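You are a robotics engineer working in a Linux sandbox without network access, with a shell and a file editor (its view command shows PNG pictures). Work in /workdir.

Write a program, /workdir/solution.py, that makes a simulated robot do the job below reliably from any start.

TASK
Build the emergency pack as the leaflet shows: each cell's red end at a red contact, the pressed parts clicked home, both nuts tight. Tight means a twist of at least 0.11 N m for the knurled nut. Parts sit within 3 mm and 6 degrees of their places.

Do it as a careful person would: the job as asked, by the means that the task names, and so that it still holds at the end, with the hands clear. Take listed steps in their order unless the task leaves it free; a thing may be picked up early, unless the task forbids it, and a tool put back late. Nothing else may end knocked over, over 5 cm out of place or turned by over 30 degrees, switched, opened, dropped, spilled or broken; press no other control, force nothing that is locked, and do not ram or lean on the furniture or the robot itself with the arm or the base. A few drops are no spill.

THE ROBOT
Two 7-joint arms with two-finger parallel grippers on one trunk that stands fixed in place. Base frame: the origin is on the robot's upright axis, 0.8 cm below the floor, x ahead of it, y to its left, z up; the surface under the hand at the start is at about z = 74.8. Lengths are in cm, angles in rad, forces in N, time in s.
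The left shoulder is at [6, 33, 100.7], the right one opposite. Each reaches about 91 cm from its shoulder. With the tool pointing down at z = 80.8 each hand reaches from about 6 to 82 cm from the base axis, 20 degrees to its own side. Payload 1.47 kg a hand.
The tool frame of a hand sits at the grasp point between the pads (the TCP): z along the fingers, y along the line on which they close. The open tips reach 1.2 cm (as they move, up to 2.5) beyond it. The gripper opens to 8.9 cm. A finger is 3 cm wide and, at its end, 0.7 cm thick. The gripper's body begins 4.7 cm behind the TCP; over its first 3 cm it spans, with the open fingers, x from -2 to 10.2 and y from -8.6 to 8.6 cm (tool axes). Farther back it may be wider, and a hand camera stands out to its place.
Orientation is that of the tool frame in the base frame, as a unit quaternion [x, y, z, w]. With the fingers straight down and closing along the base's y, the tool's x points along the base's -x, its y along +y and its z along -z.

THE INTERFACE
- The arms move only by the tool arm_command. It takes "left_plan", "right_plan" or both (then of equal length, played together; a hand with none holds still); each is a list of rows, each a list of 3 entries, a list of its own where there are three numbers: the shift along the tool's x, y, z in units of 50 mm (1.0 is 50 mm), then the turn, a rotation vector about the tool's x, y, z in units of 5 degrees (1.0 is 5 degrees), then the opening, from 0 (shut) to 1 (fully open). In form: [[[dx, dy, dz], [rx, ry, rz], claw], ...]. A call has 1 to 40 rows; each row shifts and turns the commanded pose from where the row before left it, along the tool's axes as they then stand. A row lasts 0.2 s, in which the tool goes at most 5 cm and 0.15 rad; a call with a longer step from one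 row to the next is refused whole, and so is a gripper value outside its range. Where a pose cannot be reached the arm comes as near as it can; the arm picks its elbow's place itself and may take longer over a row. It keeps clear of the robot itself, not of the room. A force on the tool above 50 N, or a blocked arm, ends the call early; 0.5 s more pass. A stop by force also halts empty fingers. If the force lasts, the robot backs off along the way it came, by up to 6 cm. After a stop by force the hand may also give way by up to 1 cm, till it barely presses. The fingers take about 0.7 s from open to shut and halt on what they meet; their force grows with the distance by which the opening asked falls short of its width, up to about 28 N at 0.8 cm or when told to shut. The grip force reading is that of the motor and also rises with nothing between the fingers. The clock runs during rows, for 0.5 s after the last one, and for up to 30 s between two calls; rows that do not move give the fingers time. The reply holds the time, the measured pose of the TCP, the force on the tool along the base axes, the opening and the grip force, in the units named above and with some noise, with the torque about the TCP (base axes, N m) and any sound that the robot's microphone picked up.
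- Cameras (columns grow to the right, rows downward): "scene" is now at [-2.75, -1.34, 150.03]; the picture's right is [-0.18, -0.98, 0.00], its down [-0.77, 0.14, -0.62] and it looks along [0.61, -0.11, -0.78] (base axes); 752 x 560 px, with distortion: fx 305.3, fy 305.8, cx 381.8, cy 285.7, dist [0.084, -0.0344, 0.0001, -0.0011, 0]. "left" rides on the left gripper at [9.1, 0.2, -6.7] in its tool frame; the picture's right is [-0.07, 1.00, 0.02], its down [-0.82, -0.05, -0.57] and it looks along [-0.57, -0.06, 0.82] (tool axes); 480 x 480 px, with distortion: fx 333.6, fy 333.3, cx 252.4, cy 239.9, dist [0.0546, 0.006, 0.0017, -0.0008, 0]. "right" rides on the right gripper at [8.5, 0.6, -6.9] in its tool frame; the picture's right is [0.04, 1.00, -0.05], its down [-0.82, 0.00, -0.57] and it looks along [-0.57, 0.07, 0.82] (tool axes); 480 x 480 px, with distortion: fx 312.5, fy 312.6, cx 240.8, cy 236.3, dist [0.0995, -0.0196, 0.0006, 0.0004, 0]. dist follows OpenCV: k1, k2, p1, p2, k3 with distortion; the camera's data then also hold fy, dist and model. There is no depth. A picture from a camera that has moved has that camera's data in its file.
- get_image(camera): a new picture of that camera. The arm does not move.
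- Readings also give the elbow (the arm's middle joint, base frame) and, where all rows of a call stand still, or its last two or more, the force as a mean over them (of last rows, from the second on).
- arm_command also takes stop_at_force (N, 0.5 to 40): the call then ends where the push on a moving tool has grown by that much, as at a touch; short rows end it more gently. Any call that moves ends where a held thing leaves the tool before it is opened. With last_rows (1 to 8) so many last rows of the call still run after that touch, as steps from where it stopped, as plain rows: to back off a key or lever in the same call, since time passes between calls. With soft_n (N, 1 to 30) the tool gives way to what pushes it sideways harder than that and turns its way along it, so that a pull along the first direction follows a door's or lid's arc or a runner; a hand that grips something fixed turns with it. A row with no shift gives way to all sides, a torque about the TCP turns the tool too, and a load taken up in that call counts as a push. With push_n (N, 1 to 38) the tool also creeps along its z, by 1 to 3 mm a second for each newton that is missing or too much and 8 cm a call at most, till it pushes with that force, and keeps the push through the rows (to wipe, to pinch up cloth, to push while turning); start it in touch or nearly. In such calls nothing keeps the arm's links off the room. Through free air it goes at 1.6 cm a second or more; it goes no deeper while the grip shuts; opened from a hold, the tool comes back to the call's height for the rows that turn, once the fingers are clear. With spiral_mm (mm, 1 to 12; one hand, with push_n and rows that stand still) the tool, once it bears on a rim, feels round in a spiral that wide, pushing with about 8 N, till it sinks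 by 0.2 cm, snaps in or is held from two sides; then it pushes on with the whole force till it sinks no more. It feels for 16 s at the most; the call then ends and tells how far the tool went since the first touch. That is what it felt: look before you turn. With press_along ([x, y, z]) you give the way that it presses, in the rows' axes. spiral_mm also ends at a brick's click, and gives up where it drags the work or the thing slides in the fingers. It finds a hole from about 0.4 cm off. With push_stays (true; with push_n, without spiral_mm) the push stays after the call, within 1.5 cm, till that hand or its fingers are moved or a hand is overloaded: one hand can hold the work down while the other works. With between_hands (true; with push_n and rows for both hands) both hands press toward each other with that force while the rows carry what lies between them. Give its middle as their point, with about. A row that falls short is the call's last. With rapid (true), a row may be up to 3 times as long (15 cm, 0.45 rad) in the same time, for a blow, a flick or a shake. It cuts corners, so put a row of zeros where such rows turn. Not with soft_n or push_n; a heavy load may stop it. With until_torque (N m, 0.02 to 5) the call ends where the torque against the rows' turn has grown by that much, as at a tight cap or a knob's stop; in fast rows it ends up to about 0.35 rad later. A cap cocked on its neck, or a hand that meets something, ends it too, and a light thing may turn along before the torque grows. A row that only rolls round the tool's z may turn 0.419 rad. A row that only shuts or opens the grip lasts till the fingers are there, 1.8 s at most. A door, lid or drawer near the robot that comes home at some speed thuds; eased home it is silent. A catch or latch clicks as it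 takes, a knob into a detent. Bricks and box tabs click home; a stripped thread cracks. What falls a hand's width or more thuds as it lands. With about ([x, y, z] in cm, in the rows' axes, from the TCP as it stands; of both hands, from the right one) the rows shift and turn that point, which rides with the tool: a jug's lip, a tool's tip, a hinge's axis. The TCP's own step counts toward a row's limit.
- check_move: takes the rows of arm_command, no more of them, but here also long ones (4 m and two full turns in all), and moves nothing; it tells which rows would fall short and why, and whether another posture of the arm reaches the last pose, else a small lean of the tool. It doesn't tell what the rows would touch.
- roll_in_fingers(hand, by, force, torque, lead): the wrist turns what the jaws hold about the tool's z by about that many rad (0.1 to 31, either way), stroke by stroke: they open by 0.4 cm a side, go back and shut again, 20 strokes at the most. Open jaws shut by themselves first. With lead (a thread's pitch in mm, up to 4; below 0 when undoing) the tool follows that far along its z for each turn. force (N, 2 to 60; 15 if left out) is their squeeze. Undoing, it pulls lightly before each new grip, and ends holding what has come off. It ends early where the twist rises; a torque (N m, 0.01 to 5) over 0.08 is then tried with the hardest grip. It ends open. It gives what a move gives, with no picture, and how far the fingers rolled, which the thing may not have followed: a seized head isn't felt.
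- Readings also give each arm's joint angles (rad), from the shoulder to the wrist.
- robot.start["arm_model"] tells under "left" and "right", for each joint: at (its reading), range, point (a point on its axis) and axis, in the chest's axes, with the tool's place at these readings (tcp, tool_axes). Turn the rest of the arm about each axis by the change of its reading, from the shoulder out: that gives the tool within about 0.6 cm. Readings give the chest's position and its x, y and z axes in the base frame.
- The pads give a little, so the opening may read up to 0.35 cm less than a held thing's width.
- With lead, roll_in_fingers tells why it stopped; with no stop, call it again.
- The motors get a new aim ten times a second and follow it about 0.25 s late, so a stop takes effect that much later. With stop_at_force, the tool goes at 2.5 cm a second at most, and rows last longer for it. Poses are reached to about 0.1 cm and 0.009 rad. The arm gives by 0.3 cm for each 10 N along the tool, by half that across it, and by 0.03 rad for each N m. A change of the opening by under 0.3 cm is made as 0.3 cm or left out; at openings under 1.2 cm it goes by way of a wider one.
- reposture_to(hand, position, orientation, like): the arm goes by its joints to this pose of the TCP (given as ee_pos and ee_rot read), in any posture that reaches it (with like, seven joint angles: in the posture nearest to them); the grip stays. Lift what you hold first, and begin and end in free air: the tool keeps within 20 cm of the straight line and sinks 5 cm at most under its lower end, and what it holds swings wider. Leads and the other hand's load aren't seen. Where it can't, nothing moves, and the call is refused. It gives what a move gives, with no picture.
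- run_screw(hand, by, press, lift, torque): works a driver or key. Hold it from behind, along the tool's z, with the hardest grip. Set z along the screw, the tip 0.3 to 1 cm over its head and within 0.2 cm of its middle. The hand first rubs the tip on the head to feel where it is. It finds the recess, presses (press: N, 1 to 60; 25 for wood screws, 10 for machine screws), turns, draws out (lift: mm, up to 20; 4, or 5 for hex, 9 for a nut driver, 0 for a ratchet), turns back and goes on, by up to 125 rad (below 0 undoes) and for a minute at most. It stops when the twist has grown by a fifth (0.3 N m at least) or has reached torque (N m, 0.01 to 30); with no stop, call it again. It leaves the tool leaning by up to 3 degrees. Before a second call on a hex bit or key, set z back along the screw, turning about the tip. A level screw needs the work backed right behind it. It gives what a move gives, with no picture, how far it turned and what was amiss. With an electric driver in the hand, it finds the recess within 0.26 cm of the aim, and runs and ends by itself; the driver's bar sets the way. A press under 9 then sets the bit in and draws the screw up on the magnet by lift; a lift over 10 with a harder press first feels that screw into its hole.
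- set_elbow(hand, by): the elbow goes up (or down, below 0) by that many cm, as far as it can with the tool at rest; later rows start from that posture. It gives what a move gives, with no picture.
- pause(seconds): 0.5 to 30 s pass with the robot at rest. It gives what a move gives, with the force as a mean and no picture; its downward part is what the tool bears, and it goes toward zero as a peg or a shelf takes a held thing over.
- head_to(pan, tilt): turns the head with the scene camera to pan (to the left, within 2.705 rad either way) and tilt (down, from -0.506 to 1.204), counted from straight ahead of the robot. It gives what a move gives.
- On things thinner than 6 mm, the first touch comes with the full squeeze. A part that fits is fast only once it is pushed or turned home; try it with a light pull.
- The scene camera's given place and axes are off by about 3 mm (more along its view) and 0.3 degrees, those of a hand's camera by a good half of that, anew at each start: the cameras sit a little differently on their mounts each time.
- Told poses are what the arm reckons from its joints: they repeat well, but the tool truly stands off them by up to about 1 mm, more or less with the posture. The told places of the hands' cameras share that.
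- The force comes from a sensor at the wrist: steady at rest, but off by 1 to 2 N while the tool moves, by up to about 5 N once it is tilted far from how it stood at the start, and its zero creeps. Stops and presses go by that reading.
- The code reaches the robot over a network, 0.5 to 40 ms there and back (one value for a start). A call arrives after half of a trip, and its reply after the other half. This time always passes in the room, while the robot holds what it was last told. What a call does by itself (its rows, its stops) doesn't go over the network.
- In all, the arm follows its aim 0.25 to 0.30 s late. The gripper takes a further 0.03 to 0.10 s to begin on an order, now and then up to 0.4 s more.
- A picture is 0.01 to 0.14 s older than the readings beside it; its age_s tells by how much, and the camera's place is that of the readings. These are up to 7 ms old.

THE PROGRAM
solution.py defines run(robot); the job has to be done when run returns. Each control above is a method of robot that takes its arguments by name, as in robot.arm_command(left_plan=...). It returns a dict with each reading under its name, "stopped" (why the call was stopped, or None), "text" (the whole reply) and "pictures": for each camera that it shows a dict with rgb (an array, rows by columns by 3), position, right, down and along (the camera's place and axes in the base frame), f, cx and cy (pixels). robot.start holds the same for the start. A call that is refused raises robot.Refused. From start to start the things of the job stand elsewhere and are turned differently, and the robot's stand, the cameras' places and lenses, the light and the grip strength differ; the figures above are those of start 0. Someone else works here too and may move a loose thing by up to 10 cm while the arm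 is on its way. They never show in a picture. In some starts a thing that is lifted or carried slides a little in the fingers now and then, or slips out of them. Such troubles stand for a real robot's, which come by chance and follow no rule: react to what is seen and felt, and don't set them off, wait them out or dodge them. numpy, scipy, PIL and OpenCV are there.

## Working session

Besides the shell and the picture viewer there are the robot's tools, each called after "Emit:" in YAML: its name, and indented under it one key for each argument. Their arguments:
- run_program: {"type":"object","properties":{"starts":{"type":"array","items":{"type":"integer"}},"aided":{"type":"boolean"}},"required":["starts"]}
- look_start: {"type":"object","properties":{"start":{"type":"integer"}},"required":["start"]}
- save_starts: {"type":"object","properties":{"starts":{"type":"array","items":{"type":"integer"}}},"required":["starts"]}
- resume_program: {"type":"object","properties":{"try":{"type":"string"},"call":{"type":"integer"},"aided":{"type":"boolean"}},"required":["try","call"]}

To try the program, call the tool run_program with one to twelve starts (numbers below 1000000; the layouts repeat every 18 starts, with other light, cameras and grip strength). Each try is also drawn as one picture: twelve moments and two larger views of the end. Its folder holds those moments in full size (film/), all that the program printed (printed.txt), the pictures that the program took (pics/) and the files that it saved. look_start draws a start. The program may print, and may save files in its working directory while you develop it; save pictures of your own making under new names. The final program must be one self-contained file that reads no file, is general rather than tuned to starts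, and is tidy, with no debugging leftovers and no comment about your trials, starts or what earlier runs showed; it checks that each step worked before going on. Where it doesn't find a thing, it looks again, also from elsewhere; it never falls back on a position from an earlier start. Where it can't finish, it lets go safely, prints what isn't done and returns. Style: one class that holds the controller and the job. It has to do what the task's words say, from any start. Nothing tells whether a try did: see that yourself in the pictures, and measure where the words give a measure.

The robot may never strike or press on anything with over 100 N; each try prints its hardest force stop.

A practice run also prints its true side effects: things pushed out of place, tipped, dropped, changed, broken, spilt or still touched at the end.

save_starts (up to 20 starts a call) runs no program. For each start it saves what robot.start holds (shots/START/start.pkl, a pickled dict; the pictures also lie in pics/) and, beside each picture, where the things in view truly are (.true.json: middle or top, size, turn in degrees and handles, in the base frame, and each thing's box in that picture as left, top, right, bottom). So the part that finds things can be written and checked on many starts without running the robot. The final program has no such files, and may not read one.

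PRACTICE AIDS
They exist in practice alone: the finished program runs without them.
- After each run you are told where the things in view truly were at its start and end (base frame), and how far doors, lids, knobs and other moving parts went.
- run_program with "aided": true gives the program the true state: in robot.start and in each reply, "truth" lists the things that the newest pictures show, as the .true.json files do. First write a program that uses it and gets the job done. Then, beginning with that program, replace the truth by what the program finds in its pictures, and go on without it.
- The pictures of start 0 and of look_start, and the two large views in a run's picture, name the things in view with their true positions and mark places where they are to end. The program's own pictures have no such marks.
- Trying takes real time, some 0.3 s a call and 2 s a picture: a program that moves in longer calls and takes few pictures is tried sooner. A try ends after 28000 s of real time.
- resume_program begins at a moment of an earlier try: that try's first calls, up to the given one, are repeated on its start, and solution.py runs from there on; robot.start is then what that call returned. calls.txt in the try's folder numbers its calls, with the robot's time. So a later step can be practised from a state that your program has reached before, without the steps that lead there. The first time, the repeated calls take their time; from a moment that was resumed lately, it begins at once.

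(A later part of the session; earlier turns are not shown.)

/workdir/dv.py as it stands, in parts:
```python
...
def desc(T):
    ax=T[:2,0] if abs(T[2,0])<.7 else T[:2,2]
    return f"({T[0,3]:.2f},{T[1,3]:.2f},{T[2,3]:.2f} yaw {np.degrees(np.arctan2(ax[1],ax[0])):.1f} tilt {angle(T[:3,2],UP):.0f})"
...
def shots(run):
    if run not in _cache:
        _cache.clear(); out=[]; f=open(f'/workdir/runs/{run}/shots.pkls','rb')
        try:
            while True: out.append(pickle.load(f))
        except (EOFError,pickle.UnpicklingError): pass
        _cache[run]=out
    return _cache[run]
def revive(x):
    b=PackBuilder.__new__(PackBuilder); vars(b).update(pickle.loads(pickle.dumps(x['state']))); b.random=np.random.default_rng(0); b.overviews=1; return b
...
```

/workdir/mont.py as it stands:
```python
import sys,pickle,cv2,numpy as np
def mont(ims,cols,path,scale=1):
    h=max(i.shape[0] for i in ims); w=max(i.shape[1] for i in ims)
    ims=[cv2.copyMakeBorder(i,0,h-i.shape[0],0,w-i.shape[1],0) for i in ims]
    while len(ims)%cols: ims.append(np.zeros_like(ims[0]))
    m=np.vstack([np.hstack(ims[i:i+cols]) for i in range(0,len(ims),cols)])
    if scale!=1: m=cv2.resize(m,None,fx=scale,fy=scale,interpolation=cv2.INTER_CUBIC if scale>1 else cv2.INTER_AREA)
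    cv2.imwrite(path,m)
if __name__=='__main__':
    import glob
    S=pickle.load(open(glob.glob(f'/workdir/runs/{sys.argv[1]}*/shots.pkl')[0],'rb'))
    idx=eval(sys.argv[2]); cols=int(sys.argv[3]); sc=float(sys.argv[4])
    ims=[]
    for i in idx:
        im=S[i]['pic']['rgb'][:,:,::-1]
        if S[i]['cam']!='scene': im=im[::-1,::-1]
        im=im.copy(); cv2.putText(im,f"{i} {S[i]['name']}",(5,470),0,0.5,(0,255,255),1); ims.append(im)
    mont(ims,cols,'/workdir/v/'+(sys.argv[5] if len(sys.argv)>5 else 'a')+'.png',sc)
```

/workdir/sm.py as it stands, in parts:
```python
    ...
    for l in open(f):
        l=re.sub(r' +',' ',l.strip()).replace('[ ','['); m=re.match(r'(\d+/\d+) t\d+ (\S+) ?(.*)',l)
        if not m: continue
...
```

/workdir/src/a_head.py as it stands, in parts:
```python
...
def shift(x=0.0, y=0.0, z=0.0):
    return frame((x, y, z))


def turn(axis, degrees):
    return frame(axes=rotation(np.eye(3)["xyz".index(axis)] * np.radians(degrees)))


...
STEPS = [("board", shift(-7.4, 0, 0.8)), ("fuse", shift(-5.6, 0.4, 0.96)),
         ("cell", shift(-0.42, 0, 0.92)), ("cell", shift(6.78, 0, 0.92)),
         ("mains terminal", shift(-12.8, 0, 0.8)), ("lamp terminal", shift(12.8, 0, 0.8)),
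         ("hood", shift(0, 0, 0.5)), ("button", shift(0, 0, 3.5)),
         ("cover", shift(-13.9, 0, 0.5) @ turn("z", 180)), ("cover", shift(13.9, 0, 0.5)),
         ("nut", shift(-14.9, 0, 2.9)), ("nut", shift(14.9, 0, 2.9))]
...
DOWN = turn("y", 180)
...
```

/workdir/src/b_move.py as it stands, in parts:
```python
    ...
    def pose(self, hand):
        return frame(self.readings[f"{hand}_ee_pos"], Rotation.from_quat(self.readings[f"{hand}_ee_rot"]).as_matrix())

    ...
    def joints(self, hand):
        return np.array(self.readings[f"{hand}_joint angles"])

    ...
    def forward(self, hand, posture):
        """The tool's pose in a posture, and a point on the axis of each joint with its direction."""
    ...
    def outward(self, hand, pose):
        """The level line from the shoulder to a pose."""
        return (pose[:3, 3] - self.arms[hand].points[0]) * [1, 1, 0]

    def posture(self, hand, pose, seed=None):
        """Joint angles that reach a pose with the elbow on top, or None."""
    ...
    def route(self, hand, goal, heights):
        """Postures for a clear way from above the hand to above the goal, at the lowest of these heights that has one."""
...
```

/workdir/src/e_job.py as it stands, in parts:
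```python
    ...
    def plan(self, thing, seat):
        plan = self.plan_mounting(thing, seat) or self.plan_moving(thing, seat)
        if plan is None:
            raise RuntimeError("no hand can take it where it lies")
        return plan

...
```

Emit:
run_program:
  starts: [36,39,40,41,42,44,45,46,47,49,50,51]
  aided: true

```text
start 36: the program ran to its end; ended at 1194 s after 618 calls; force stops 0; side effects: none; picture: runs/017_start36/film.png
truly, at the start (base frame, cm): end cover middle [36.6, -40.0, 75.4], turned 171.0 degrees; end cover middle [49.8, 28.3, 75.4], turned -6.0 degrees; charger board middle [48.9, -27.2, 75.0], turned -105.0 degrees; plug-in fuse middle [64.1, -24.9, 74.7], turned 14.0 degrees; battery cell middle [64.0, 28.4, 75.6], turned 6.0 degrees; battery cell middle [75.6, 28.3, 75.1], turned 1.0 degrees; mains terminal middle [51.6, 17.6, 74.9], turned -76.0 degrees; lamp terminal middle [49.6, -6.0, 74.9], turned -167.0 degrees; long hood middle [70.7, 3.3, 76.0], turned 83.0 degrees; test button middle [57.7, -44.7, 74.8], turned -125.0 degrees; knurled nut middle [75.0, -37.0, 75.3], turned -26.0 degrees; knurled nut middle [49.1, -13.7, 75.3], turned 131.0 degrees; pack chassis middle [58.8, -6.9, 76.8], turned -91.0 degrees
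truly, at the end (base frame, cm): end cover middle [58.7, -20.8, 76.5], turned -91.0 degrees; end cover middle [58.9, 7.0, 76.5], turned 90.0 degrees; long hood middle [58.8, -6.9, 77.1], turned 89.0 degrees; test button middle [58.8, -6.9, 78.9], turned -124.0 degrees; knurled nut middle [58.7, -21.8, 78.8], turned -10.0 degrees; knurled nut middle [59.0, 8.0, 78.8], turned 146.0 degrees; pack chassis middle [58.8, -6.9, 76.8], turned -91.0 degrees
board: it slipped out of the fingers
cell: it slid in the fingers
mains terminal: it slipped out of the fingers
button: it slid in the fingers
button: it slid in the fingers
The pack is built.

start 39: the program ran to its end; ended at 71 s after 41 calls; force stops 0; side effects: none; picture: runs/017_start39/film.png
truly, at the start (base frame, cm): end cover middle [57.7, -9.6, 76.0], turned 48.0 degrees; end cover middle [54.6, 7.8, 76.0], turned 87.0 degrees; charger board middle [82.6, 31.9, 75.6], turned -89.0 degrees; plug-in fuse middle [71.9, 36.3, 75.3], turned -152.0 degrees; battery cell middle [66.7, 34.0, 75.7], turned -176.0 degrees; battery cell middle [88.2, 41.0, 75.7], turned 49.0 degrees; mains terminal middle [70.8, -24.2, 75.5], turned -28.0 degrees; lamp terminal middle [66.0, 54.9, 75.5], turned -44.0 degrees; long hood middle [56.3, 26.5, 76.6], turned -82.0 degrees; test button middle [68.4, -12.7, 75.4], turned -26.0 degrees; knurled nut middle [79.9, 7.4, 75.9], turned 90.0 degrees; knurled nut middle [74.5, -14.5, 75.9], turned 107.0 degrees; pack chassis middle [67.3, 11.7, 77.4], turned -84.0 degrees
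truly, at the end (base frame, cm): end cover middle [57.7, -9.6, 76.0], turned 48.0 degrees; end cover middle [54.6, 7.8, 76.0], turned 87.0 degrees; charger board middle [82.6, 31.9, 75.6], turned -89.0 degrees; plug-in fuse middle [71.9, 36.3, 75.3], turned -152.0 degrees; battery cell middle [66.7, 34.0, 75.7], turned -176.0 degrees; battery cell middle [88.2, 41.0, 75.7], turned 49.0 degrees; mains terminal middle [70.8, -24.2, 75.5], turned -28.0 degrees; lamp terminal middle [66.0, 54.9, 75.5], turned -44.0 degrees; long hood middle [56.3, 26.5, 76.6], turned -82.0 degrees; test button middle [68.4, -12.7, 75.4], turned -26.0 degrees; knurled nut middle [79.9, 7.4, 75.9], turned 90.0 degrees; knurled nut middle [74.5, -14.5, 75.9], turned 107.0 degrees
Stopped: there is no clear way for the arm. Not done: board, fuse, cell, cell, mains terminal, lamp terminal, hood, button, cover, cover, nut, nut.

start 40: the program ran to its end; ended at 353 s after 224 calls; force stops 0; side effects: none; picture: runs/017_start40/film.png
truly, at the start (base frame, cm): end cover middle [46.2, 4.3, 75.9], turned -88.0 degrees; end cover middle [66.6, 21.7, 75.9], turned 35.0 degrees; charger board middle [60.8, 33.4, 75.8], turned 167.0 degrees; plug-in fuse middle [47.7, 16.7, 75.2], turned -76.0 degrees; battery cell middle [68.1, -31.8, 75.5], turned 132.0 degrees; battery cell middle [74.0, 46.6, 75.6], turned 172.0 degrees; mains terminal middle [75.1, -16.7, 75.4], turned 43.0 degrees; lamp terminal middle [66.6, -13.9, 75.4], turned 35.0 degrees; long hood middle [75.2, 1.8, 76.5], turned 95.0 degrees; test button middle [73.8, 18.2, 75.3], turned 148.0 degrees; knurled nut middle [47.9, -18.1, 75.8], turned 70.0 degrees; knurled nut middle [64.8, -26.5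, 75.8], turned -110.0 degrees
truly, at the end (base frame, cm): end cover middle [46.2, 4.3, 75.9], turned -88.0 degrees; end cover middle [66.6, 21.7, 75.9], turned 35.0 degrees; charger board middle [60.7, 5.7, 76.9], turned -90.0 degrees; plug-in fuse middle [48.1, 14.3, 75.2], turned -77.0 degrees; battery cell middle [68.1, -31.8, 75.5], turned 132.0 degrees; battery cell middle [74.0, 46.6, 75.6], turned 172.0 degrees; mains terminal middle [75.1, -16.7, 75.4], turned 43.0 degrees; lamp terminal middle [66.6, -13.9, 75.4], turned 35.0 degrees; long hood middle [75.2, 1.8, 76.5], turned 95.0 degrees; test button middle [73.8, 18.2, 75.3], turned 148.0 degrees; knurled nut middle [47.9, -18.1, 75.8], turned 70.0 degrees; knurled nut middle [64.8, -26.5, 75.8], turned -110.0 degrees
fuse: a move was refused: it found no way there; nothing moved
fuse: a move was refused: it found no way there; nothing moved
fuse: a move was refused: it found no way there; nothing moved
fuse: a move was refused: it found no way there; nothing moved
fuse: a move was refused: it found no way there; nothing moved
fuse: a move was refused: it found no way there; nothing moved
fuse: a move was refused: it found no way there; nothing moved
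fuse: a move was refused: it found no way there; nothing moved
Stopped: the fuse could not be mounted. Not done: fuse, cell, cell, mains terminal, lamp terminal, hood, button, cover, cover, nut, nut.

start 41: the program ran to its end; ended at 1115 s after 716 calls; force stops 0; side effects: ep button on the floor; picture: runs/017_start41/film.png
truly, at the start (base frame, cm): end cover middle [48.4, -21.6, 75.2], turned -95.0 degrees; end cover middle [61.1, -43.3, 75.2], turned -126.0 degrees; charger board middle [46.9, 16.3, 74.9], turned 136.0 degrees; plug-in fuse middle [66.9, -31.6, 74.5], turned 36.0 degrees; battery cell middle [54.4, 24.7, 74.9], turned -142.0 degrees; battery cell middle [64.2, 22.4, 74.9], turned 118.0 degrees; mains terminal middle [74.8, 20.4, 74.8], turned 84.0 degrees; lamp terminal middle [82.0, -32.9, 74.8], turned -63.0 degrees; long hood middle [69.7, 1.2, 75.9], turned -92.0 degrees; test button middle [80.0, 14.2, 74.6], turned -79.0 degrees; knurled nut middle [75.1, -13.1, 75.1], turned 59.0 degrees; knurled nut middle [71.7, -27.7, 75.1], turned -6.0 degrees; pack chassis middle [62.2, -4.4, 76.6], turned -95.0 degrees
truly, at the end (base frame, cm): end cover middle [48.4, -21.6, 75.2], turned -95.0 degrees; end cover middle [61.1, -43.3, 75.2], turned -126.0 degrees; mains terminal middle [63.4, 8.3, 76.2], turned 84.0 degrees; lamp terminal middle [61.0, -17.2, 76.2], turned -96.0 degrees; long hood middle [62.2, -4.4, 77.0], turned -95.0 degrees; test button middle [3.0, 41.8, 0.6], turned -79.0 degrees; knurled nut middle [75.1, -13.1, 75.1], turned 59.0 degrees; knurled nut middle [71.7, -27.7, 75.1], turned -6.0 degrees
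fuse: it slid in the fingers
fuse: it slipped out of the fingers
fuse: it slid in the fingers
cell: it slipped out of the fingers
lamp terminal: it is not where it was seen
hood: it does not find its way into its seat
button: it slid in the fingers
button: it slid in the fingers
button: it slipped out of the fingers
button: it is not where it was seen
button: a move was refused: it found no way there; nothing moved
button: a move was refused: it found no way there; nothing moved
button: a move was refused: it found no way there; nothing moved
button: it slipped out of the fingers
Stopped: the button could not be mounted. Not done: button, cover, cover, nut, nut.

start 42: the program ran to its end; ended at 1415 s after 773 calls; force stops 0; side effects: none; picture: runs/017_start42/film.png
truly, at the start (base frame, cm): end cover middle [52.0, -8.8, 75.3], turned 78.0 degrees; end cover middle [74.7, -3.9, 75.3], turned 171.0 degrees; charger board middle [46.4, 23.2, 74.9], turned 29.0 degrees; plug-in fuse middle [60.8, 52.6, 74.6], turned -97.0 degrees; battery cell middle [75.4, 50.7, 75.0], turned 43.0 degrees; battery cell middle [67.5, 31.0, 75.0], turned -57.0 degrees; mains terminal middle [85.1, 39.8, 74.9], turned -75.0 degrees; lamp terminal middle [47.2, -0.7, 74.9], turned -89.0 degrees; long hood middle [75.6, 14.3, 76.0], turned -86.0 degrees; test button middle [48.5, -26.8, 74.7], turned 48.0 degrees; knurled nut middle [71.2, -17.8, 75.2], turned -174.0 degrees; knurled nut middle [73.0, -24.1, 75.2], turned 45.0 degrees; pack chassis middle [63.3, 4.9, 76.7], turned -87.0 degrees
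truly, at the end (base frame, cm): end cover middle [64.0, -9.0, 76.4], turned -87.0 degrees; end cover middle [62.4, 18.8, 76.4], turned 93.0 degrees; long hood middle [63.2, 4.9, 77.1], turned -87.0 degrees; test button middle [63.2, 4.9, 78.8], turned 133.0 degrees; knurled nut middle [62.4, 19.8, 78.7], turned -111.0 degrees; knurled nut middle [64.0, -10.0, 78.7], turned 44.0 degrees
fuse: it is not where it was seen
fuse: it slid in the fingers
fuse: it slid in the fingers
fuse: it slid in the fingers
lamp terminal: it slid in the fingers
lamp terminal: it slid in the fingers
cover: it slid in the fingers
cover: it slipped out of the fingers
The pack is built.

start 44: the program ran to its end; ended at 1244 s after 648 calls; force stops 0; side effects: none; picture: runs/017_start44/film.png
truly, at the start (base frame, cm): end cover middle [51.5, -19.0, 76.0], turned -68.0 degrees; end cover middle [65.1, -41.5, 76.0], turned -48.0 degrees; charger board middle [52.0, 12.8, 75.6], turned 120.0 degrees; plug-in fuse middle [70.4, 38.0, 75.3], turned 86.0 degrees; battery cell middle [64.6, 26.4, 75.7], turned -72.0 degrees; battery cell middle [84.6, 30.0, 75.7], turned -80.0 degrees; mains terminal middle [55.9, 31.5, 75.5], turned 92.0 degrees; lamp terminal middle [68.0, -32.6, 75.5], turned -176.0 degrees; long hood middle [73.8, 7.2, 76.6], turned -81.0 degrees; test button middle [76.5, -10.9, 75.4], turned -101.0 degrees; knurled nut middle [73.9, -14.8, 75.9], turned 123.0 degrees; knurled nut middle [69.9, -29.1, 75.9], turned 36.0 degrees; pack chassis middle [64.2, -2.7, 77.4], turned -92.0 degrees
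truly, at the end (base frame, cm): end cover middle [64.6, 11.1, 77.1], turned 88.0 degrees; end cover middle [63.7, -16.7, 77.1], turned -92.0 degrees; long hood middle [64.1, -2.8, 77.7], turned -92.0 degrees; test button middle [64.1, -2.8, 79.5], turned -65.0 degrees; knurled nut middle [64.7, 12.1, 79.4], turned 140.0 degrees; knurled nut middle [63.6, -17.7, 79.4], turned 31.0 degrees
fuse: it slipped out of the fingers
cell: it is not where it was seen
nut: it slid in the fingers
The pack is built.

start 45: the program ran to its end; ended at 1202 s after 604 calls; force stops 0; side effects: none; picture: runs/017_start45/film.png
truly, at the start (base frame, cm): end cover middle [76.6, -26.6, 75.9], turned -83.0 degrees; end cover middle [48.4, 28.6, 75.9], turned 77.0 degrees; charger board middle [48.0, 0.8, 75.5], turned 145.0 degrees; plug-in fuse middle [77.7, -9.5, 75.2], turned 51.0 degrees; battery cell middle [48.9, 38.7, 75.6], turned 153.0 degrees; battery cell middle [70.4, 58.8, 75.6], turned -172.0 degrees; mains terminal middle [69.2, -11.6, 75.4], turned -29.0 degrees; lamp terminal middle [78.0, 16.4, 75.4], turned 68.0 degrees; long hood middle [47.6, 9.5, 76.5], turned 38.0 degrees; test button middle [53.7, 33.0, 75.3], turned -81.0 degrees; knurled nut middle [55.5, -22.1, 75.8], turned -163.0 degrees; knurled nut middle [69.4, -21.8, 75.8], turned -179.0 degrees; pack chassis middle [64.2, 10.5, 77.3], turned -90.0 degrees
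truly, at the end (base frame, cm): end cover middle [64.2, -3.5, 77.0], turned -90.0 degrees; end cover middle [64.0, 24.3, 77.0], turned 90.0 degrees; long hood middle [64.1, 10.4, 77.6], turned 90.0 degrees; test button middle [64.1, 10.4, 79.4], turned -78.0 degrees; knurled nut middle [64.2, -4.5, 79.3], turned -177.0 degrees; knurled nut middle [64.1, 25.3, 79.3], turned -102.0 degrees
cell: the fingers did not close on it
cell: it is not where it was seen
The pack is built.

start 46: the program ran to its end; ended at 1167 s after 596 calls; force stops 0; side effects: none; picture: runs/017_start46/film.png
truly, at the start (base frame, cm): end cover middle [61.1, -18.7, 75.9], turned 95.0 degrees; end cover middle [67.5, 26.4, 75.9], turned 95.0 degrees; charger board middle [68.3, -17.0, 75.5], turned 12.0 degrees; plug-in fuse middle [74.7, -29.7, 75.2], turned -52.0 degrees; battery cell middle [68.0, 51.4, 75.6], turned -148.0 degrees; mains terminal middle [47.8, 18.3, 75.5], turned -10.0 degrees; lamp terminal middle [76.7, -18.6, 75.5], turned -36.0 degrees; long hood middle [73.3, 8.6, 76.6], turned -88.0 degrees; test button middle [56.3, 35.5, 75.3], turned -171.0 degrees; knurled nut middle [79.9, -6.9, 75.8], turned -77.0 degrees; knurled nut middle [65.8, -33.2, 75.8], turned 9.0 degrees; pack chassis middle [61.9, 5.2, 77.3], turned -84.0 degrees
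truly, at the end (base frame, cm): end cover middle [63.4, -8.7, 77.0], turned -84.0 degrees; end cover middle [60.4, 19.0, 77.0], turned 96.0 degrees; long hood middle [61.9, 5.1, 77.7], turned -84.0 degrees; test button middle [61.9, 5.1, 79.4], turned -172.0 degrees; knurled nut middle [60.3, 20.0, 79.3], turned -42.0 degrees; knurled nut middle [63.4, -9.7, 79.3], turned 33.0 degrees
board: it is not where it was seen
The pack is built.

start 47: the program ran to its end; ended at 1177 s after 588 calls; force stops 0; side effects: none; picture: runs/017_start47/film.png
truly, at the start (base frame, cm): end cover middle [60.8, -21.3, 75.2], turned -114.0 degrees; end cover middle [62.1, -36.4, 75.2], turned -123.0 degrees; charger board middle [70.7, 28.0, 74.8], turned -47.0 degrees; plug-in fuse middle [70.9, -18.5, 74.5], turned -129.0 degrees; battery cell middle [51.2, 46.6, 74.9], turned 4.0 degrees; battery cell middle [67.5, 33.8, 74.9], turned 176.0 degrees; mains terminal middle [91.8, -18.8, 74.8], turned 164.0 degrees; lamp terminal middle [60.9, 27.1, 74.8], turned -49.0 degrees; long hood middle [72.3, 9.5, 75.9], turned -83.0 degrees; test button middle [49.2, 31.1, 74.6], turned 18.0 degrees; knurled nut middle [76.9, -28.6, 75.1], turned 122.0 degrees; knurled nut middle [73.7, -12.2, 75.1], turned -20.0 degrees; pack chassis middle [65.7, 4.2, 76.6], turned -85.0 degrees
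truly, at the end (base frame, cm): end cover middle [64.3, 18.0, 76.3], turned 94.0 degrees; end cover middle [66.9, -9.7, 76.3], turned -84.0 degrees; long hood middle [65.6, 4.2, 77.0], turned -85.0 degrees; test button middle [65.6, 4.2, 78.7], turned -56.0 degrees; knurled nut middle [67.0, -10.7, 78.6], turned 100.0 degrees; knurled nut middle [64.2, 19.0, 78.6], turned 6.0 degrees
The pack is built.

start 49: the program ran to its end; ended at 1055 s after 528 calls; force stops 0; side effects: none; picture: runs/017_start49/film.png
truly, at the start (base frame, cm): end cover middle [39.2, -35.7, 75.9], turned -158.0 degrees; end cover middle [48.0, -7.0, 75.9], turned -25.0 degrees; charger board middle [44.0, 17.6, 75.5], turned -151.0 degrees; plug-in fuse middle [53.5, 16.8, 75.2], turned -82.0 degrees; battery cell middle [60.7, 24.7, 75.6], turned 117.0 degrees; battery cell middle [75.8, 32.5, 76.1], turned -83.0 degrees; mains terminal middle [64.4, -28.4, 75.5], turned 59.0 degrees; lamp terminal middle [53.2, -24.8, 75.5], turned -126.0 degrees; long hood middle [72.7, 9.4, 76.6], turned 73.0 degrees; test button middle [68.3, 41.5, 75.3], turned 35.0 degrees; knurled nut middle [51.6, 7.3, 75.8], turned -62.0 degrees; knurled nut middle [65.9, -35.4, 75.8], turned -27.0 degrees; pack chassis middle [61.0, -4.4, 77.3], turned -95.0 degrees
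truly, at the end (base frame, cm): end cover middle [59.7, -18.3, 77.0], turned -95.0 degrees; end cover middle [62.2, 9.4, 77.0], turned 84.0 degrees; long hood middle [61.0, -4.5, 77.7], turned 85.0 degrees; test button middle [61.0, -4.5, 79.4], turned 33.0 degrees; knurled nut middle [62.4, 10.4, 79.3], turned -84.0 degrees; knurled nut middle [59.6, -19.3, 79.3], turned -17.0 degrees; pack chassis middle [61.0, -4.5, 77.3], turned -95.0 degrees
fuse: the fingers did not close on it
The pack is built.

start 50: the program ran to its end; ended at 1060 s after 520 calls; force stops 0; side effects: none; picture: runs/017_start50/film.png
truly, at the start (base frame, cm): end cover middle [55.2, -16.4, 74.6], turned -136.0 degrees; end cover middle [74.2, -23.3, 74.6], turned -108.0 degrees; charger board middle [52.4, 39.4, 74.2], turned 160.0 degrees; plug-in fuse middle [50.7, 2.6, 73.9], turned 176.0 degrees; battery cell middle [68.3, 31.1, 74.3], turned 148.0 degrees; battery cell middle [72.9, 39.3, 74.3], turned 64.0 degrees; mains terminal middle [46.7, 18.8, 74.1], turned -39.0 degrees; lamp terminal middle [81.1, -14.3, 74.1], turned -170.0 degrees; long hood middle [71.6, 14.1, 75.2], turned -98.0 degrees; test button middle [49.6, 47.7, 74.0], turned -38.0 degrees; knurled nut middle [69.2, -5.6, 74.5], turned -50.0 degrees; knurled nut middle [69.4, -9.5, 74.5], turned -179.0 degrees; pack chassis middle [58.4, 10.8, 76.0], turned -89.0 degrees
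truly, at the end (base frame, cm): end cover middle [58.1, 24.7, 75.7], turned 92.0 degrees; end cover middle [58.7, -3.1, 75.7], turned -89.0 degrees; long hood middle [58.4, 10.8, 76.3], turned -89.0 degrees; test button middle [58.4, 10.8, 78.1], turned -43.0 degrees; knurled nut middle [58.1, 25.7, 78.0], turned -4.0 degrees; knurled nut middle [58.7, -4.1, 78.0], turned 174.0 degrees
cover: it is not where it was seen
The pack is built.

start 51: the program ran to its end; ended at 146 s after 95 calls; force stops 0; side effects: none; picture: runs/017_start51/film.png
truly, at the start (base frame, cm): end cover middle [73.8, 54.2, 74.4], turned -18.0 degrees; end cover middle [54.4, -13.7, 74.4], turned -5.0 degrees; charger board middle [43.1, 41.8, 74.0], turned -94.0 degrees; plug-in fuse middle [35.9, -27.7, 73.7], turned -142.0 degrees; battery cell middle [67.5, 29.6, 74.1], turned -132.0 degrees; battery cell middle [68.0, 40.0, 74.4], turned 108.0 degrees; mains terminal middle [74.3, 1.9, 74.0], turned -139.0 degrees; lamp terminal middle [54.2, -25.4, 74.0], turned 48.0 degrees; long hood middle [67.1, 10.9, 75.1], turned 101.0 degrees; test button middle [72.9, 18.8, 73.8], turned -165.0 degrees; knurled nut middle [46.5, 10.2, 74.3], turned 5.0 degrees; knurled nut middle [67.2, -7.8, 74.3], turned -70.0 degrees; pack chassis middle [57.0, 11.5, 75.8], turned -89.0 degrees
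truly, at the end (base frame, cm): end cover middle [73.8, 54.2, 74.4], turned -18.0 degrees; end cover middle [54.4, -13.7, 74.4], turned -5.0 degrees; charger board middle [56.9, 18.8, 75.5], turned -89.0 degrees; plug-in fuse middle [35.9, -27.7, 73.7], turned -142.0 degrees; battery cell middle [67.5, 29.6, 74.1], turned -132.0 degrees; battery cell middle [68.0, 40.0, 74.4], turned 108.0 degrees; mains terminal middle [74.3, 1.9, 74.0], turned -139.0 degrees; lamp terminal middle [54.2, -25.4, 74.0], turned 48.0 degrees; long hood middle [67.1, 10.9, 75.1], turned 101.0 degrees; test button middle [72.9, 18.8, 73.8], turned -165.0 degrees; knurled nut middle [46.5, 10.2, 74.3], turned 5.0 degrees; knurled nut middle [67.2, -7.8, 74.3], turned -70.0 degrees; pack chassis middle [57.0, 11.4, 75.8], turned -89.0 degrees
fuse: a move was refused: it found no way there; nothing moved
fuse: a move was refused: it found no way there; nothing moved
fuse: a move was refused: it found no way there; nothing moved
fuse: a move was refused: it found no way there; nothing moved
fuse: a move was refused: it found no way there; nothing moved
fuse: a move was refused: it found no way there; nothing moved
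fuse: a move was refused: it found no way there; nothing moved
fuse: a move was refused: it found no way there; nothing moved
Stopped: the fuse could not be mounted. Not done: fuse, cell, cell, mains terminal, lamp terminal, hood, button, cover, cover, nut, nut.
```

```bash
cd /workdir; python3 sm.py 017 | cut -c1-230 | grep -v TROUBLE | head -120
```

```text
017_start36 S iR!iR:boa+26 iiR(26,90)iiL:fus+11 iiL:cel+11 iL(26,90)iR!iR:cel+13 iL!iiL(26,90)iL:mai+30 iR:lam+26 iL:hoo+25 iR!iR!iR:but+17 iL:cov iR:cov2 iL:nut iR:nut 618/117 t1194 end 12 real 1392
      50/13 t91 | stopped in row 5 (right hand): the held thing left the tool; the commanded pose is now the measured one [0.2 0.2 -0.4] w 0.0 z 82.25
      63/16 t109 OFF right (0.18,-0.09,-0.01 yaw 0.2 tilt 0.3) [0.63 0.47 -0.01 1.75 -0. 0.92 2.21]
      124/25 t196 inspect fuse left (40.88,-0.49,75.74 yaw 29.8 tilt 0.0) d 5.9 sc [0.66] err [-0.32 -0.09 1.54] tyaw -151.0 ttilt 0
      158/33 t239 inspect cell left (64.07,28.42,74.73 yaw 6.4 tilt 0.0) d 0.3 sc [0.87] err [-0.01 0.01 0.43] tyaw 6.0 ttilt 144
      165/35 t247 inspect cell left (64.00,28.39,74.74 yaw 6.1 tilt 0.0) d 0.1 sc [0.83] err [-0.08 -0.02 0.44] tyaw 6.0 ttilt 144
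      217/43 t323 inspect cell right (45.83,2.42,74.23 yaw -29.8 tilt 0.0) d 0.1 sc [0.74] err [-0.23 0.06 0.03] tyaw -30.0 ttilt 0
      228/46 t337 held cell second [0.06 -0.01 0.06] [0. -0.8 -0. ] sup 0.88 err [-0.01 -0. 0.01] tya
      281/55 t410 | stopped (left hand): the held thing left the tool; the commanded pose is now the measured one [-0.1 -0.2 0.1] w 0.0 z 85.22
      287/57 t416 inspect mains terminal left (64.54,6.25,74.24 yaw 97.4 tilt 0.0) d 17.1 sc [0.69] err [0.04 -0.05 0.04] tyaw -83.0 ttilt 0
      436/80 t626 OFF right (-0.18,0.03,-0.09 yaw -0.1 tilt 0.3) [0.39 0.7 0.03 1.35 -0.02 1.09 -1.13]
017_start39 41/9 t71 end 0 real 101
017_start40 S iL(26,0)iL:boa+27 iL(26,90)!iL(26,90)!iL(26,90)!iL(26,90)!iL(26,90)!iL(26,90)!iL(26,90)!iL(26,90)!224/34 t354 end 1 real 399
      103/20 t168 OFF left (6.96,-15.77,13.03 yaw 106.7 tilt 59.7) [0.41 0.16 0.04 2.16 -0.17 0.94 -0.77]
      119/22 t192 OFF left (5.62,-17.17,10.60 yaw 106.7 tilt 59.7) [0.39 0.16 0.07 2.16 -0.18 0.94 -0.77]
      135/24 t217 OFF left (8.02,-14.02,15.09 yaw 106.7 tilt 59.7) [0.37 0.17 0.09 2.16 -0.18 0.94 -0.76]
      136/24 t218 OFF left (0.19,0.07,-0.03 yaw 0.0 tilt 0.1) [0.37 0.24 0.09 2.16 -0.2 0.86 -0.73]
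      137/24 t222 OFF left (0.25,-0.03,0.03 yaw 0.0 tilt 0.1) [0.37 0.33 0.08 2.18 -0.23 0.76 -0.7 ]
      139/24 t226 OFF left (0.23,0.03,-0.04 yaw 0.0 tilt 0.1) [0.37 0.35 0.08 2.18 -0.24 0.74 -0.7 ]
      140/24 t227 OFF left (0.25,0.02,-0.08 yaw 0.0 tilt 0.1) [0.36 0.24 0.1 2.16 -0.2 0.87 -0.73]
      141/24 t228 OFF left (0.25,0.01,-0.04 yaw 0.0 tilt 0.1) [0.36 0.24 0.1 2.15 -0.2 0.87 -0.73]
      142/24 t230 OFF left (0.25,0.02,-0.04 yaw 0.0 tilt 0.1) [0.3 0.13 0.07 2.28 -0.2 0.84 -0.82]
      144/25 t232 OFF left (0.23,-0.02,0.00 yaw 0.0 tilt 0.1) [0.36 0.24 0.1 2.16 -0.21 0.86 -0.73]
      146/26 t233 OFF left (0.23,0.02,-0.02 yaw 0.1 tilt 0.1) [0.36 0.26 0.1 2.16 -0.21 0.84 -0.72]
017_start41 S iR:boa+26 iR(26,90)iR!iR!iiR!iR:fus+20 iL:cel+12 iL(26,0)!iL(26,0)iR:cel+12 iL:mai5+23 i!S iR(26,270)iR:lam+18 iL:hoo15!iL:hoo11+20 iL(26,307)iR!iR!i!S iiL(26,90)!iL(26,90)!iL(26,90)!716/116 t1115 end 7 real 1161
      39/10 t65 table 74.13 [74.0]
      79/16 t129 OFF right (-0.20,0.07,0.06 yaw 0.1 tilt 0.2) [0.02 0.57 -0. 1.57 -0.1 1.15 -0.55]
      133/26 t212 | stopped (right hand): the held thing left the tool; the commanded pose is now the measured one [0.6 1.4 0.8] w 0.0 z 85.46
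      240/47 t353 | stopped in row 6 (left hand): the held thing left the tool; the commanded pose is now the measured one [0.4 -0.3 0.1] w 0.0 z 81.66
      246/49 t360 inspect cell left (65.55,22.94,74.13 yaw 118.1 tilt 0.0) d 1.4 sc [0.77] err [0.08 -0.13 0.23] tyaw 118.0 ttilt 82
      266/51 t393 inspect cell right (47.44,0.30,74.13 yaw 89.8 tilt 0.0) d 0.9 sc [0.83] err [0.24 -0.08 0.43] tyaw 90.0 ttilt 125
      351/63 t510 inspect lamp terminal right (82.21,-32.98,74.13 yaw 118.8 tilt 0.0) d 0.0 sc [-0.47] err [2.11 -5.48 0.13] tyaw -69.0 ttilt 0
      383/71 t559 inspect lamp terminal right (80.39,-27.57,74.13 yaw 110.6 tilt 0.0) d 0.1 sc [0.75] err [0.29 -0.07 0.13] tyaw -69.0 ttilt 0
      436/79 t637 inspect hood left (69.66,1.53,74.12 yaw 87.7 tilt 0.1) d 0.2 sc [0.88] err [-0.04 0.33 0.11] tyaw -92.0 ttilt 0
017_start42 S iL:boa+15 i!S iL(26,90)iL!iL!iL!iL:fus+14 iL:cel+11 iL:cel+10 iL(26,67)iiL:mai+24 iR!iR!iR:lam+18 iL(26,0)iL:hoo+17 iR:but+17 iR(26,0)iL!iL!iiL(26,90)iL(26,90)iL:cov2 iR:cov iR(26,105)iiL:nut3 iR:nut 773/143 t1415 en
      78/18 t130 inspect fuse left (60.91,53.33,74.64 yaw -97.0 tilt 90.0) d 0.0 sc [-0.45] err [-6.58 -4.91 0.04] tyaw -94.0 ttilt 90
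      259/55 t387 inspect cell left (67.44,31.02,74.14 yaw -56.8 tilt 0.0) d 0.1 sc [0.72] err [-0.1 0.08 0.24] tyaw -57.0 ttilt 71
      557/106 t803 held cover second [0.13 0.01 0.16] [0.1 2.7 -0. ] sup 0.60 err [0.02 0.07 0.51] ty
      576/109 t831 | stopped (left hand): the held thing left the tool; the commanded pose is now the measured one [0.4 -0.5 0.4] w 0.0 z 85.12
017_start44 S iL:boa+21 iiL(26,90)iL!iiL:fus+25 i!iL:cel3+10 S iL(26,270)iR:cel+11 iL:mai+29 iR(26,90)iR:lam+13 iL(26,180)iL:hoo+18 iR(26,45)iR:but2+14 iL:cov iR:cov iR(26,52)iL:nut iR!iR:nut 648/114 t1244 end 12 real 1411
      122/23 t192 | stopped (left hand): the held thing left the tool; the commanded pose is now the measured one [1.2 2.3 -0.2] w 0.0 z 86.81
      123/23 t193 OFF left (-0.24,-0.13,-0.19 yaw 0.4 tilt 0.4) [0.67 0.45 -0.04 1.73 0.02 0.97 1.78]
      171/33 t259 inspect cell left (84.63,30.13,74.85 yaw -81.0 tilt 0.0) d 0.0 sc [-0.54] err [-0.28 -6.49 0.45] tyaw -80.0 ttilt 39
      178/35 t272 inspect cell left (64.59,26.57,74.85 yaw -72.1 tilt 0.0) d 0.1 sc [0.79] err [-0.04 0.24 0.05] tyaw -72.0 ttilt 0
      240/47 t357 inspect cell left (84.89,38.17,74.84 yaw -80.2 tilt 0.0) d 0.1 sc [0.9] err [-0.02 0.14 0.44] tyaw -81.0 ttilt 38
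      262/49 t398 inspect cell right (45.29,0.99,74.84 yaw -120.2 tilt 0.0) d 0.0 sc [0.72] err [0.03 0.15 0.44] tyaw -120.0 ttilt 36
      615/108 t1054 held nut second [-0.09 -0. -0.1 ] [-0. -1.7 -0. ] sup 0.41 err [-0. 0.06 -0.21] t
017_start45 S iL:boa+17 iR(26,0)iR(26,90)iL:fus+24 iL!i!iL:cel+11 S iL(26,0)iL:cel+10 iR(26,90)iL:mai+24 iL(26,90)iR:lam+24 iL:hoo+16 iL:but+20 iL:cov iR:cov iR(26,52)iL:nut iR:nut3 604/104 t1202 end 12 real 1359
      164/30 t264 inspect cell left (70.37,58.73,74.75 yaw -172.0 tilt 0.0) d 0.0 sc [-0.29] err [-9.55 -1.46 0.15] tyaw -172.0 ttilt 94
017_start46 S iR(26,180)i!S iL:boa+30 iiR(26,0)iL(26,90)iL:fus+23 iL:cel+11 iL(26,0)iL:cel+12 iL:mai+22 iR(26,0)iR:lam+18 iL:hoo+22 iL:but+20 iL:cov2 iR:cov iR(26,165)iL:nut iR:nut 596/104 t1167 end 12 real 1267
      64/14 t112 inspect board left (46.67,0.54,74.66 yaw 30.0 tilt 0.0) d 0.0 sc [-0.5] err [4.97 1.54 -0.04] tyaw 31.0 ttilt 0
      581/101 t1004 OFF right (-0.26,0.05,0.07 yaw 0.1 tilt 0.2) [0.34 0.86 0.02 1.07 -0.02 1.21 -1.31]
017_start47 S iL:boa+21 iiiR(26,90)iL:fus+24 iL:cel+10 iL(26,90)iR:cel+10 iR(26,52)iiL:mai+21 iL(26,180)iR:lam+17 iL:hoo+26 iL:but+15 iR(26,0)iL:cov2 iR:cov iR(26,90)iL:nut iR:nut 588/100 t1177 end 12 real 1310
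      189/36 t288 inspect cell left (67.57,33.75,73.98 yaw 176.3 tilt 0.0) d 0.1 sc [0.88] err [0.14 -0.05 0.28] tyaw 176.0 ttilt 36
      209/38 t325 inspect cell right (46.92,-0.67,73.97 yaw 149.8 tilt 0.0) d 0.1 sc [0.79] err [-0.01 -0.11 0.27] tyaw 150.0 ttilt 36
      311/54 t471 OFF left (0.07,-0.05,0.19 yaw -0.2 tilt 0.1) [0.17 0.39 -0.06 1.89 0.03 0.87 2.39]
017_start49 S iL:boa+23 iL(26,90)!iiL(26,90)iL:fus+22 iL:cel+10 iL(26,0)iR:cel+16 iR(26,180)iL:mai2+25 iR:lam+23 iL:hoo+24 iL:but+28 iL:cov iR:cov iL:nut5 iR:nut 528/92 t1055 end 12 real 1195
      161/31 t244 OFF left (-0.15,-0.15,0.00 yaw -0.0 tilt 0.2) [0.62 0.54 0.02 1.62 -0.01 0.98 -1.02]
      513/89 t892 OFF right (-0.18,0.02,0.13 yaw -0.1 tilt 0.2) [0.2 0.58 0.02 1.54 -0.01 1.02 -1.25]
017_start50 S iL:boa3+26 iL(26,90)iL:fus+18 iL:cel+13 iL:cel+11 iL:mai+22 iR(26,180)iR:lam+23 iL:hoo+16 iL:but+14 iL:cov2 i!S iR:cov iR(26,75)iL:nut iR:nut2 520/96 t1060 end 12 real 1211
      37/10 t64 table 73.31 [73.4]
      319/56 t472 OFF left (-0.19,0.07,-0.03 yaw 0.0 tilt 0.1) [-0.19 0.14 -0.03 2.26 0. 0.74 1.58]
      352/64 t514 inspect cover left (55.32,-16.36,73.17 yaw -135.4 tilt 0.3) d 0.2 sc [0.96] err [0.12 0.04 -0.26] tyaw -136.0 ttilt 0
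      387/70 t567 inspect cover right (74.37,-23.36,73.32 yaw -108.4 tilt 0.0) d 0.0 sc [-0.51] err [6.37 -0.66 -0.09] tyaw -112.0 ttilt 0
017_start51 S iL:boa+29 i!i!i!i!i!i!i!i!95/16 t146 end 1 real 207
      78/16 t130 OFF left (-41.10,22.79,7.33 yaw 127.4 tilt 10.0) [0.28 0.35 -0.02 1.97 0.01 0.82 1.85]
      78/16 t130 inspect fuse left (36.75,-27.20,73.98 yaw -141.0 tilt 90.0) d 0.0 sc [0] err [0.26 0.02 0.28] tyaw -142.0 ttilt 90
      80/16 t131 OFF left (-41.10,22.79,7.33 yaw 127.4 tilt 10.0) [0.28 0.35 -0.02 1.97 0.01 0.82 1.85]
      80/16 t131 inspect fuse left (36.75,-27.20,73.98 yaw -141.0 tilt 90.0) d 0.0 sc [0] err [0.26 0.02 0.28] tyaw -142.0 ttilt 90
      82/16 t133 OFF left (-41.10,22.79,7.33 yaw 127.4 tilt 10.0) [0.28 0.35 -0.02 1.97 0.01 0.82 1.85]
      82/16 t133 inspect fuse left (36.75,-27.20,73.98 yaw -141.0 tilt 90.0) d 0.0 sc [0] err [0.26 0.02 0.28] tyaw -142.0 ttilt 90
      84/16 t134 OFF left (-41.10,22.79,7.33 yaw 127.4 tilt 10.0) [0.28 0.35 -0.02 1.97 0.01 0.82 1.85]
      84/16 t134 inspect fuse left (36.75,-27.20,73.98 yaw -141.0 tilt 90.0) d 0.0 sc [0] err [0.26 0.02 0.28] tyaw -142.0 ttilt 90
      86/16 t135 OFF left (-41.10,22.79,7.33 yaw 127.4 tilt 10.0) [0.28 0.35 -0.02 1.97 0.01 0.82 1.85]
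      86/16 t135 inspect fuse left (36.75,-27.20,73.98 yaw -141.0 tilt 90.0) d 0.0 sc [0] err [0.26 0.02 0.28] tyaw -142.0 ttilt 90
```

```bash
cd /workdir && sed -i "s/l=re.sub(r' +',' ',l.strip())/l=re.sub(r' +',' ',l.strip().replace('np.float64',''))/" sm.py && cat runs/017_start39/log.txt | cut -c1-200; tail -12 runs/017_start39/calls.txt | cut -c1-260; sed -n '100,104p' runs/017_start40/calls.txt | cut -c1-330;  sed -n '76,80p' runs/017_start51/calls.txt | cut -c1-330; grep -n -A3 "take left move" runs/017_start40/log.txt | sed -n '6,9p' | cut -c1-260
```

```text
31/8 t52   pack left moved (0.02,0.10,0.01 yaw -0.1 tilt 0.0) sup 0.81
41/9 t71 end 0 real 101
30 52.2 s arm_command
31 52.2 s get_image
32 56.7 s reposture_to
33 57.9 s arm_command
34 60.4 s reposture_to
35 62.8 s reposture_to
36 64.0 s arm_command
37 64.0 s get_image
38 66.6 s reposture_to
39 69.1 s reposture_to
40 70.2 s arm_command
41 71.4 s arm_command
100 164.7 s arm_command
101 166.5 s arm_command
102 167.7 s arm_command
103 169.0 s arm_command
104 172.6 s arm_command
76 128.3 s arm_command
77 129.8 s arm_command
78 131.2 s arm_command
79 132.6 s arm_command
80 133.9 s arm_command
18:100/20 t165  take left move (np.float64(90.0), -10, 0) roll 90 to (44.50,-4.95,74.85 yaw 30.0 tilt 18.0) gape 1.8 w 2.00/2.00 g 28.2 off [-0.02  0.   -0.07] [ 2.19 -0.21  0.73 -0.73]
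19-103/20 t168    OFF left (6.96,-15.77,13.03 yaw 106.7 tilt 59.7) [ 0.41  0.16  0.04  2.16 -0.17  0.94 -0.77]
20-103/20 t168 TROUBLE fuse a move was refused: it found no way there; nothing moved
21-106/20 t175    touch 0.80 above aim [0.  0.1 0.3]
```

```bash
cd /workdir && grep -h "take left move" runs/017_start4[01]/log.txt | sed 's/np.float64//' | cut -c1-130; grep -h -B1 "refused" runs/017_start41/log.txt | grep OFF | cut -c1-150; cat > t6.py <<'E'
from dv import *
x=shots('017_start40')[19]; b=revive(x); th=[t for t in b.loose if t.name=='fuse'][0]
p=b.plan(th,STEPS[1][1]); print(p.hand,p.way,desc(p.goal))
b.arms['left'].load=p
for q in b.route('left',shift(z=5)@p.goal@p.grip,(11,15,21)):
    T,J,A=b.forward('left',q); print(q,T[:3,3],T[:3,2]); print(J[[3,5,6]].round())
print(b.joints('right'),b.forward('right',b.joints('right'))[1].round())
x=shots('017_start39')[8]; b=revive(x); print(b.joints('right'),desc(b.chassis),desc(b.pose('right')))
g=b.chassis @ shift(6, 0, 10) @ turn("z", 180) @ DOWN; print(b.posture('right',g),norm(b.outward('right',g)))
E
python3 t6.py
```

```text
48/12 t92  take left move ((0.0), 10, 0) roll 0 to (47.75,-4.39,74.70 yaw 120.0 tilt 0.0) gape 1.8 w 2.20/2.20 g 27.8 off [0.06 0.
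100/20 t165  take left move ((90.0), -10, 0) roll 90 to (44.50,-4.95,74.85 yaw 30.0 tilt 18.0) gape 1.8 w 2.00/2.00 g 28.2 off [-0
116/22 t189  take left move ((90.0), -10, 0) roll 90 to (47.50,-4.94,74.85 yaw 30.0 tilt 18.0) gape 1.8 w 2.00/2.00 g 27.7 off [ 0
132/24 t214  take left move ((90.0), -10, 0) roll 90 to (41.50,-4.96,74.85 yaw 30.0 tilt 18.0) gape 1.8 w 2.00/2.00 g 28.3 off [ 0
148/26 t238  take left move ((90.0), -10, 0) roll 90 to (47.50,-4.94,74.85 yaw 30.0 tilt 18.0) gape 1.8 w 2.00/2.00 g 27.9 off [ 0
164/28 t263  take left move ((90.0), -10, 0) roll 90 to (44.50,-4.95,74.85 yaw 30.0 tilt 18.0) gape 1.8 w 2.00/2.00 g 27.4 off [ 0
180/30 t286  take left move ((90.0), -10, 0) roll 90 to (44.50,-4.95,74.85 yaw 30.0 tilt 18.0) gape 1.8 w 2.00/2.00 g 27.8 off [ 0
196/32 t311  take left move ((90.0), -10, 0) roll 90 to (44.50,-4.95,74.85 yaw 30.0 tilt 18.0) gape 1.8 w 2.00/2.00 g 27.7 off [ 0
212/34 t335  take left move ((90.0), -10, 0) roll 90 to (44.50,-4.95,74.85 yaw 30.0 tilt 18.0) gape 1.8 w 2.00/2.00 g 27.9 off [ 0
239/47 t351  take left move ((0.0), 0, 0) roll 0 to (43.56,0.46,74.13 yaw 90.0 tilt 0.0) gape 1.8 w 1.77/1.80 g 28.3 off [0.02 0. 
249/49 t367  take left move ((0.0), 0, 0) roll 0 to (46.55,0.17,74.13 yaw 90.0 tilt 0.0) gape 1.8 w 1.80/1.80 g 27.6 off [-0.06  0
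575/90 t905  take left move ((307.5), -22, 0) roll 0 to (43.65,0.40,74.13 yaw -97.5 tilt 0.0) gape 1.8 w 1.59/2.24 g 28.0 off [-0.
676/112 t1054  take left move ((90.0), -10, 0) roll 90 to (46.50,0.11,74.37 yaw -30.0 tilt 18.0) gape 1.8 w 1.56/1.60 g 28.1 off [
692/114 t1079  take left move ((90.0), -10, 0) roll 90 to (46.23,-2.88,74.37 yaw -30.0 tilt 18.0) gape 1.8 w 1.59/1.60 g 27.9 off 
708/116 t1104  take left move ((90.0), -10, 0) roll 90 to (46.50,0.11,74.37 yaw -30.0 tilt 18.0) gape 1.8 w 1.56/1.60 g 27.5 off [
679/112 t1056    OFF left (-7.34,-5.89,-8.77 yaw -45.0 tilt 31.4) [ 0.7  -0.23  0.    2.66  0.27  0.71  1.47]
695/114 t1082    OFF left (-6.69,-7.58,-8.91 yaw -44.4 tilt 31.1) [ 0.66 -0.23  0.04  2.66  0.28  0.72  1.45]
711/116 t1107    OFF left (-7.33,-5.94,-8.84 yaw -44.3 tilt 31.4) [ 0.63 -0.23  0.07  2.66  0.28  0.72  1.42]
left (np.float64(90.0), -10, 0) (44.50,-4.95,74.85 yaw 30.0 tilt 18)
[ 0.43  0.17  0.03  2.16 -0.17  0.94 -0.75] [47.55 15.51 85.7 ] [-0.04  0.17 -0.98]
[[ 15.  29. 129.]
 [ 42.  15. 111.]
 [ 48.  13. 100.]]
[ 1.19  0.52  0.    1.93 -1.15  1.29  2.42] [42.66 -5.35 85.7 ] [ 0.76  0.44 -0.47]
[[ 13.  15. 124.]
 [ 24. -11. 102.]
 [ 31. -12.  93.]]
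[ 0.13 -0.47 -0.01  2.22 -0.    1.39 -0.92] [[  6. -33. 101.]
 [  6. -33. 101.]
 [ -7. -35. 127.]
 [ -2. -34. 129.]
 [ 32. -30. 131.]
 [ 32. -30. 131.]
 [ 40. -29. 121.]]
[ 0.61  0.84 -0.01  1.11  0.01  1.19  2.07] (67.30,11.68,75.47 yaw -84.4 tilt 0) (61.88,5.08,86.45 yaw -84.4 tilt 180)
None 73.01011378942738
```

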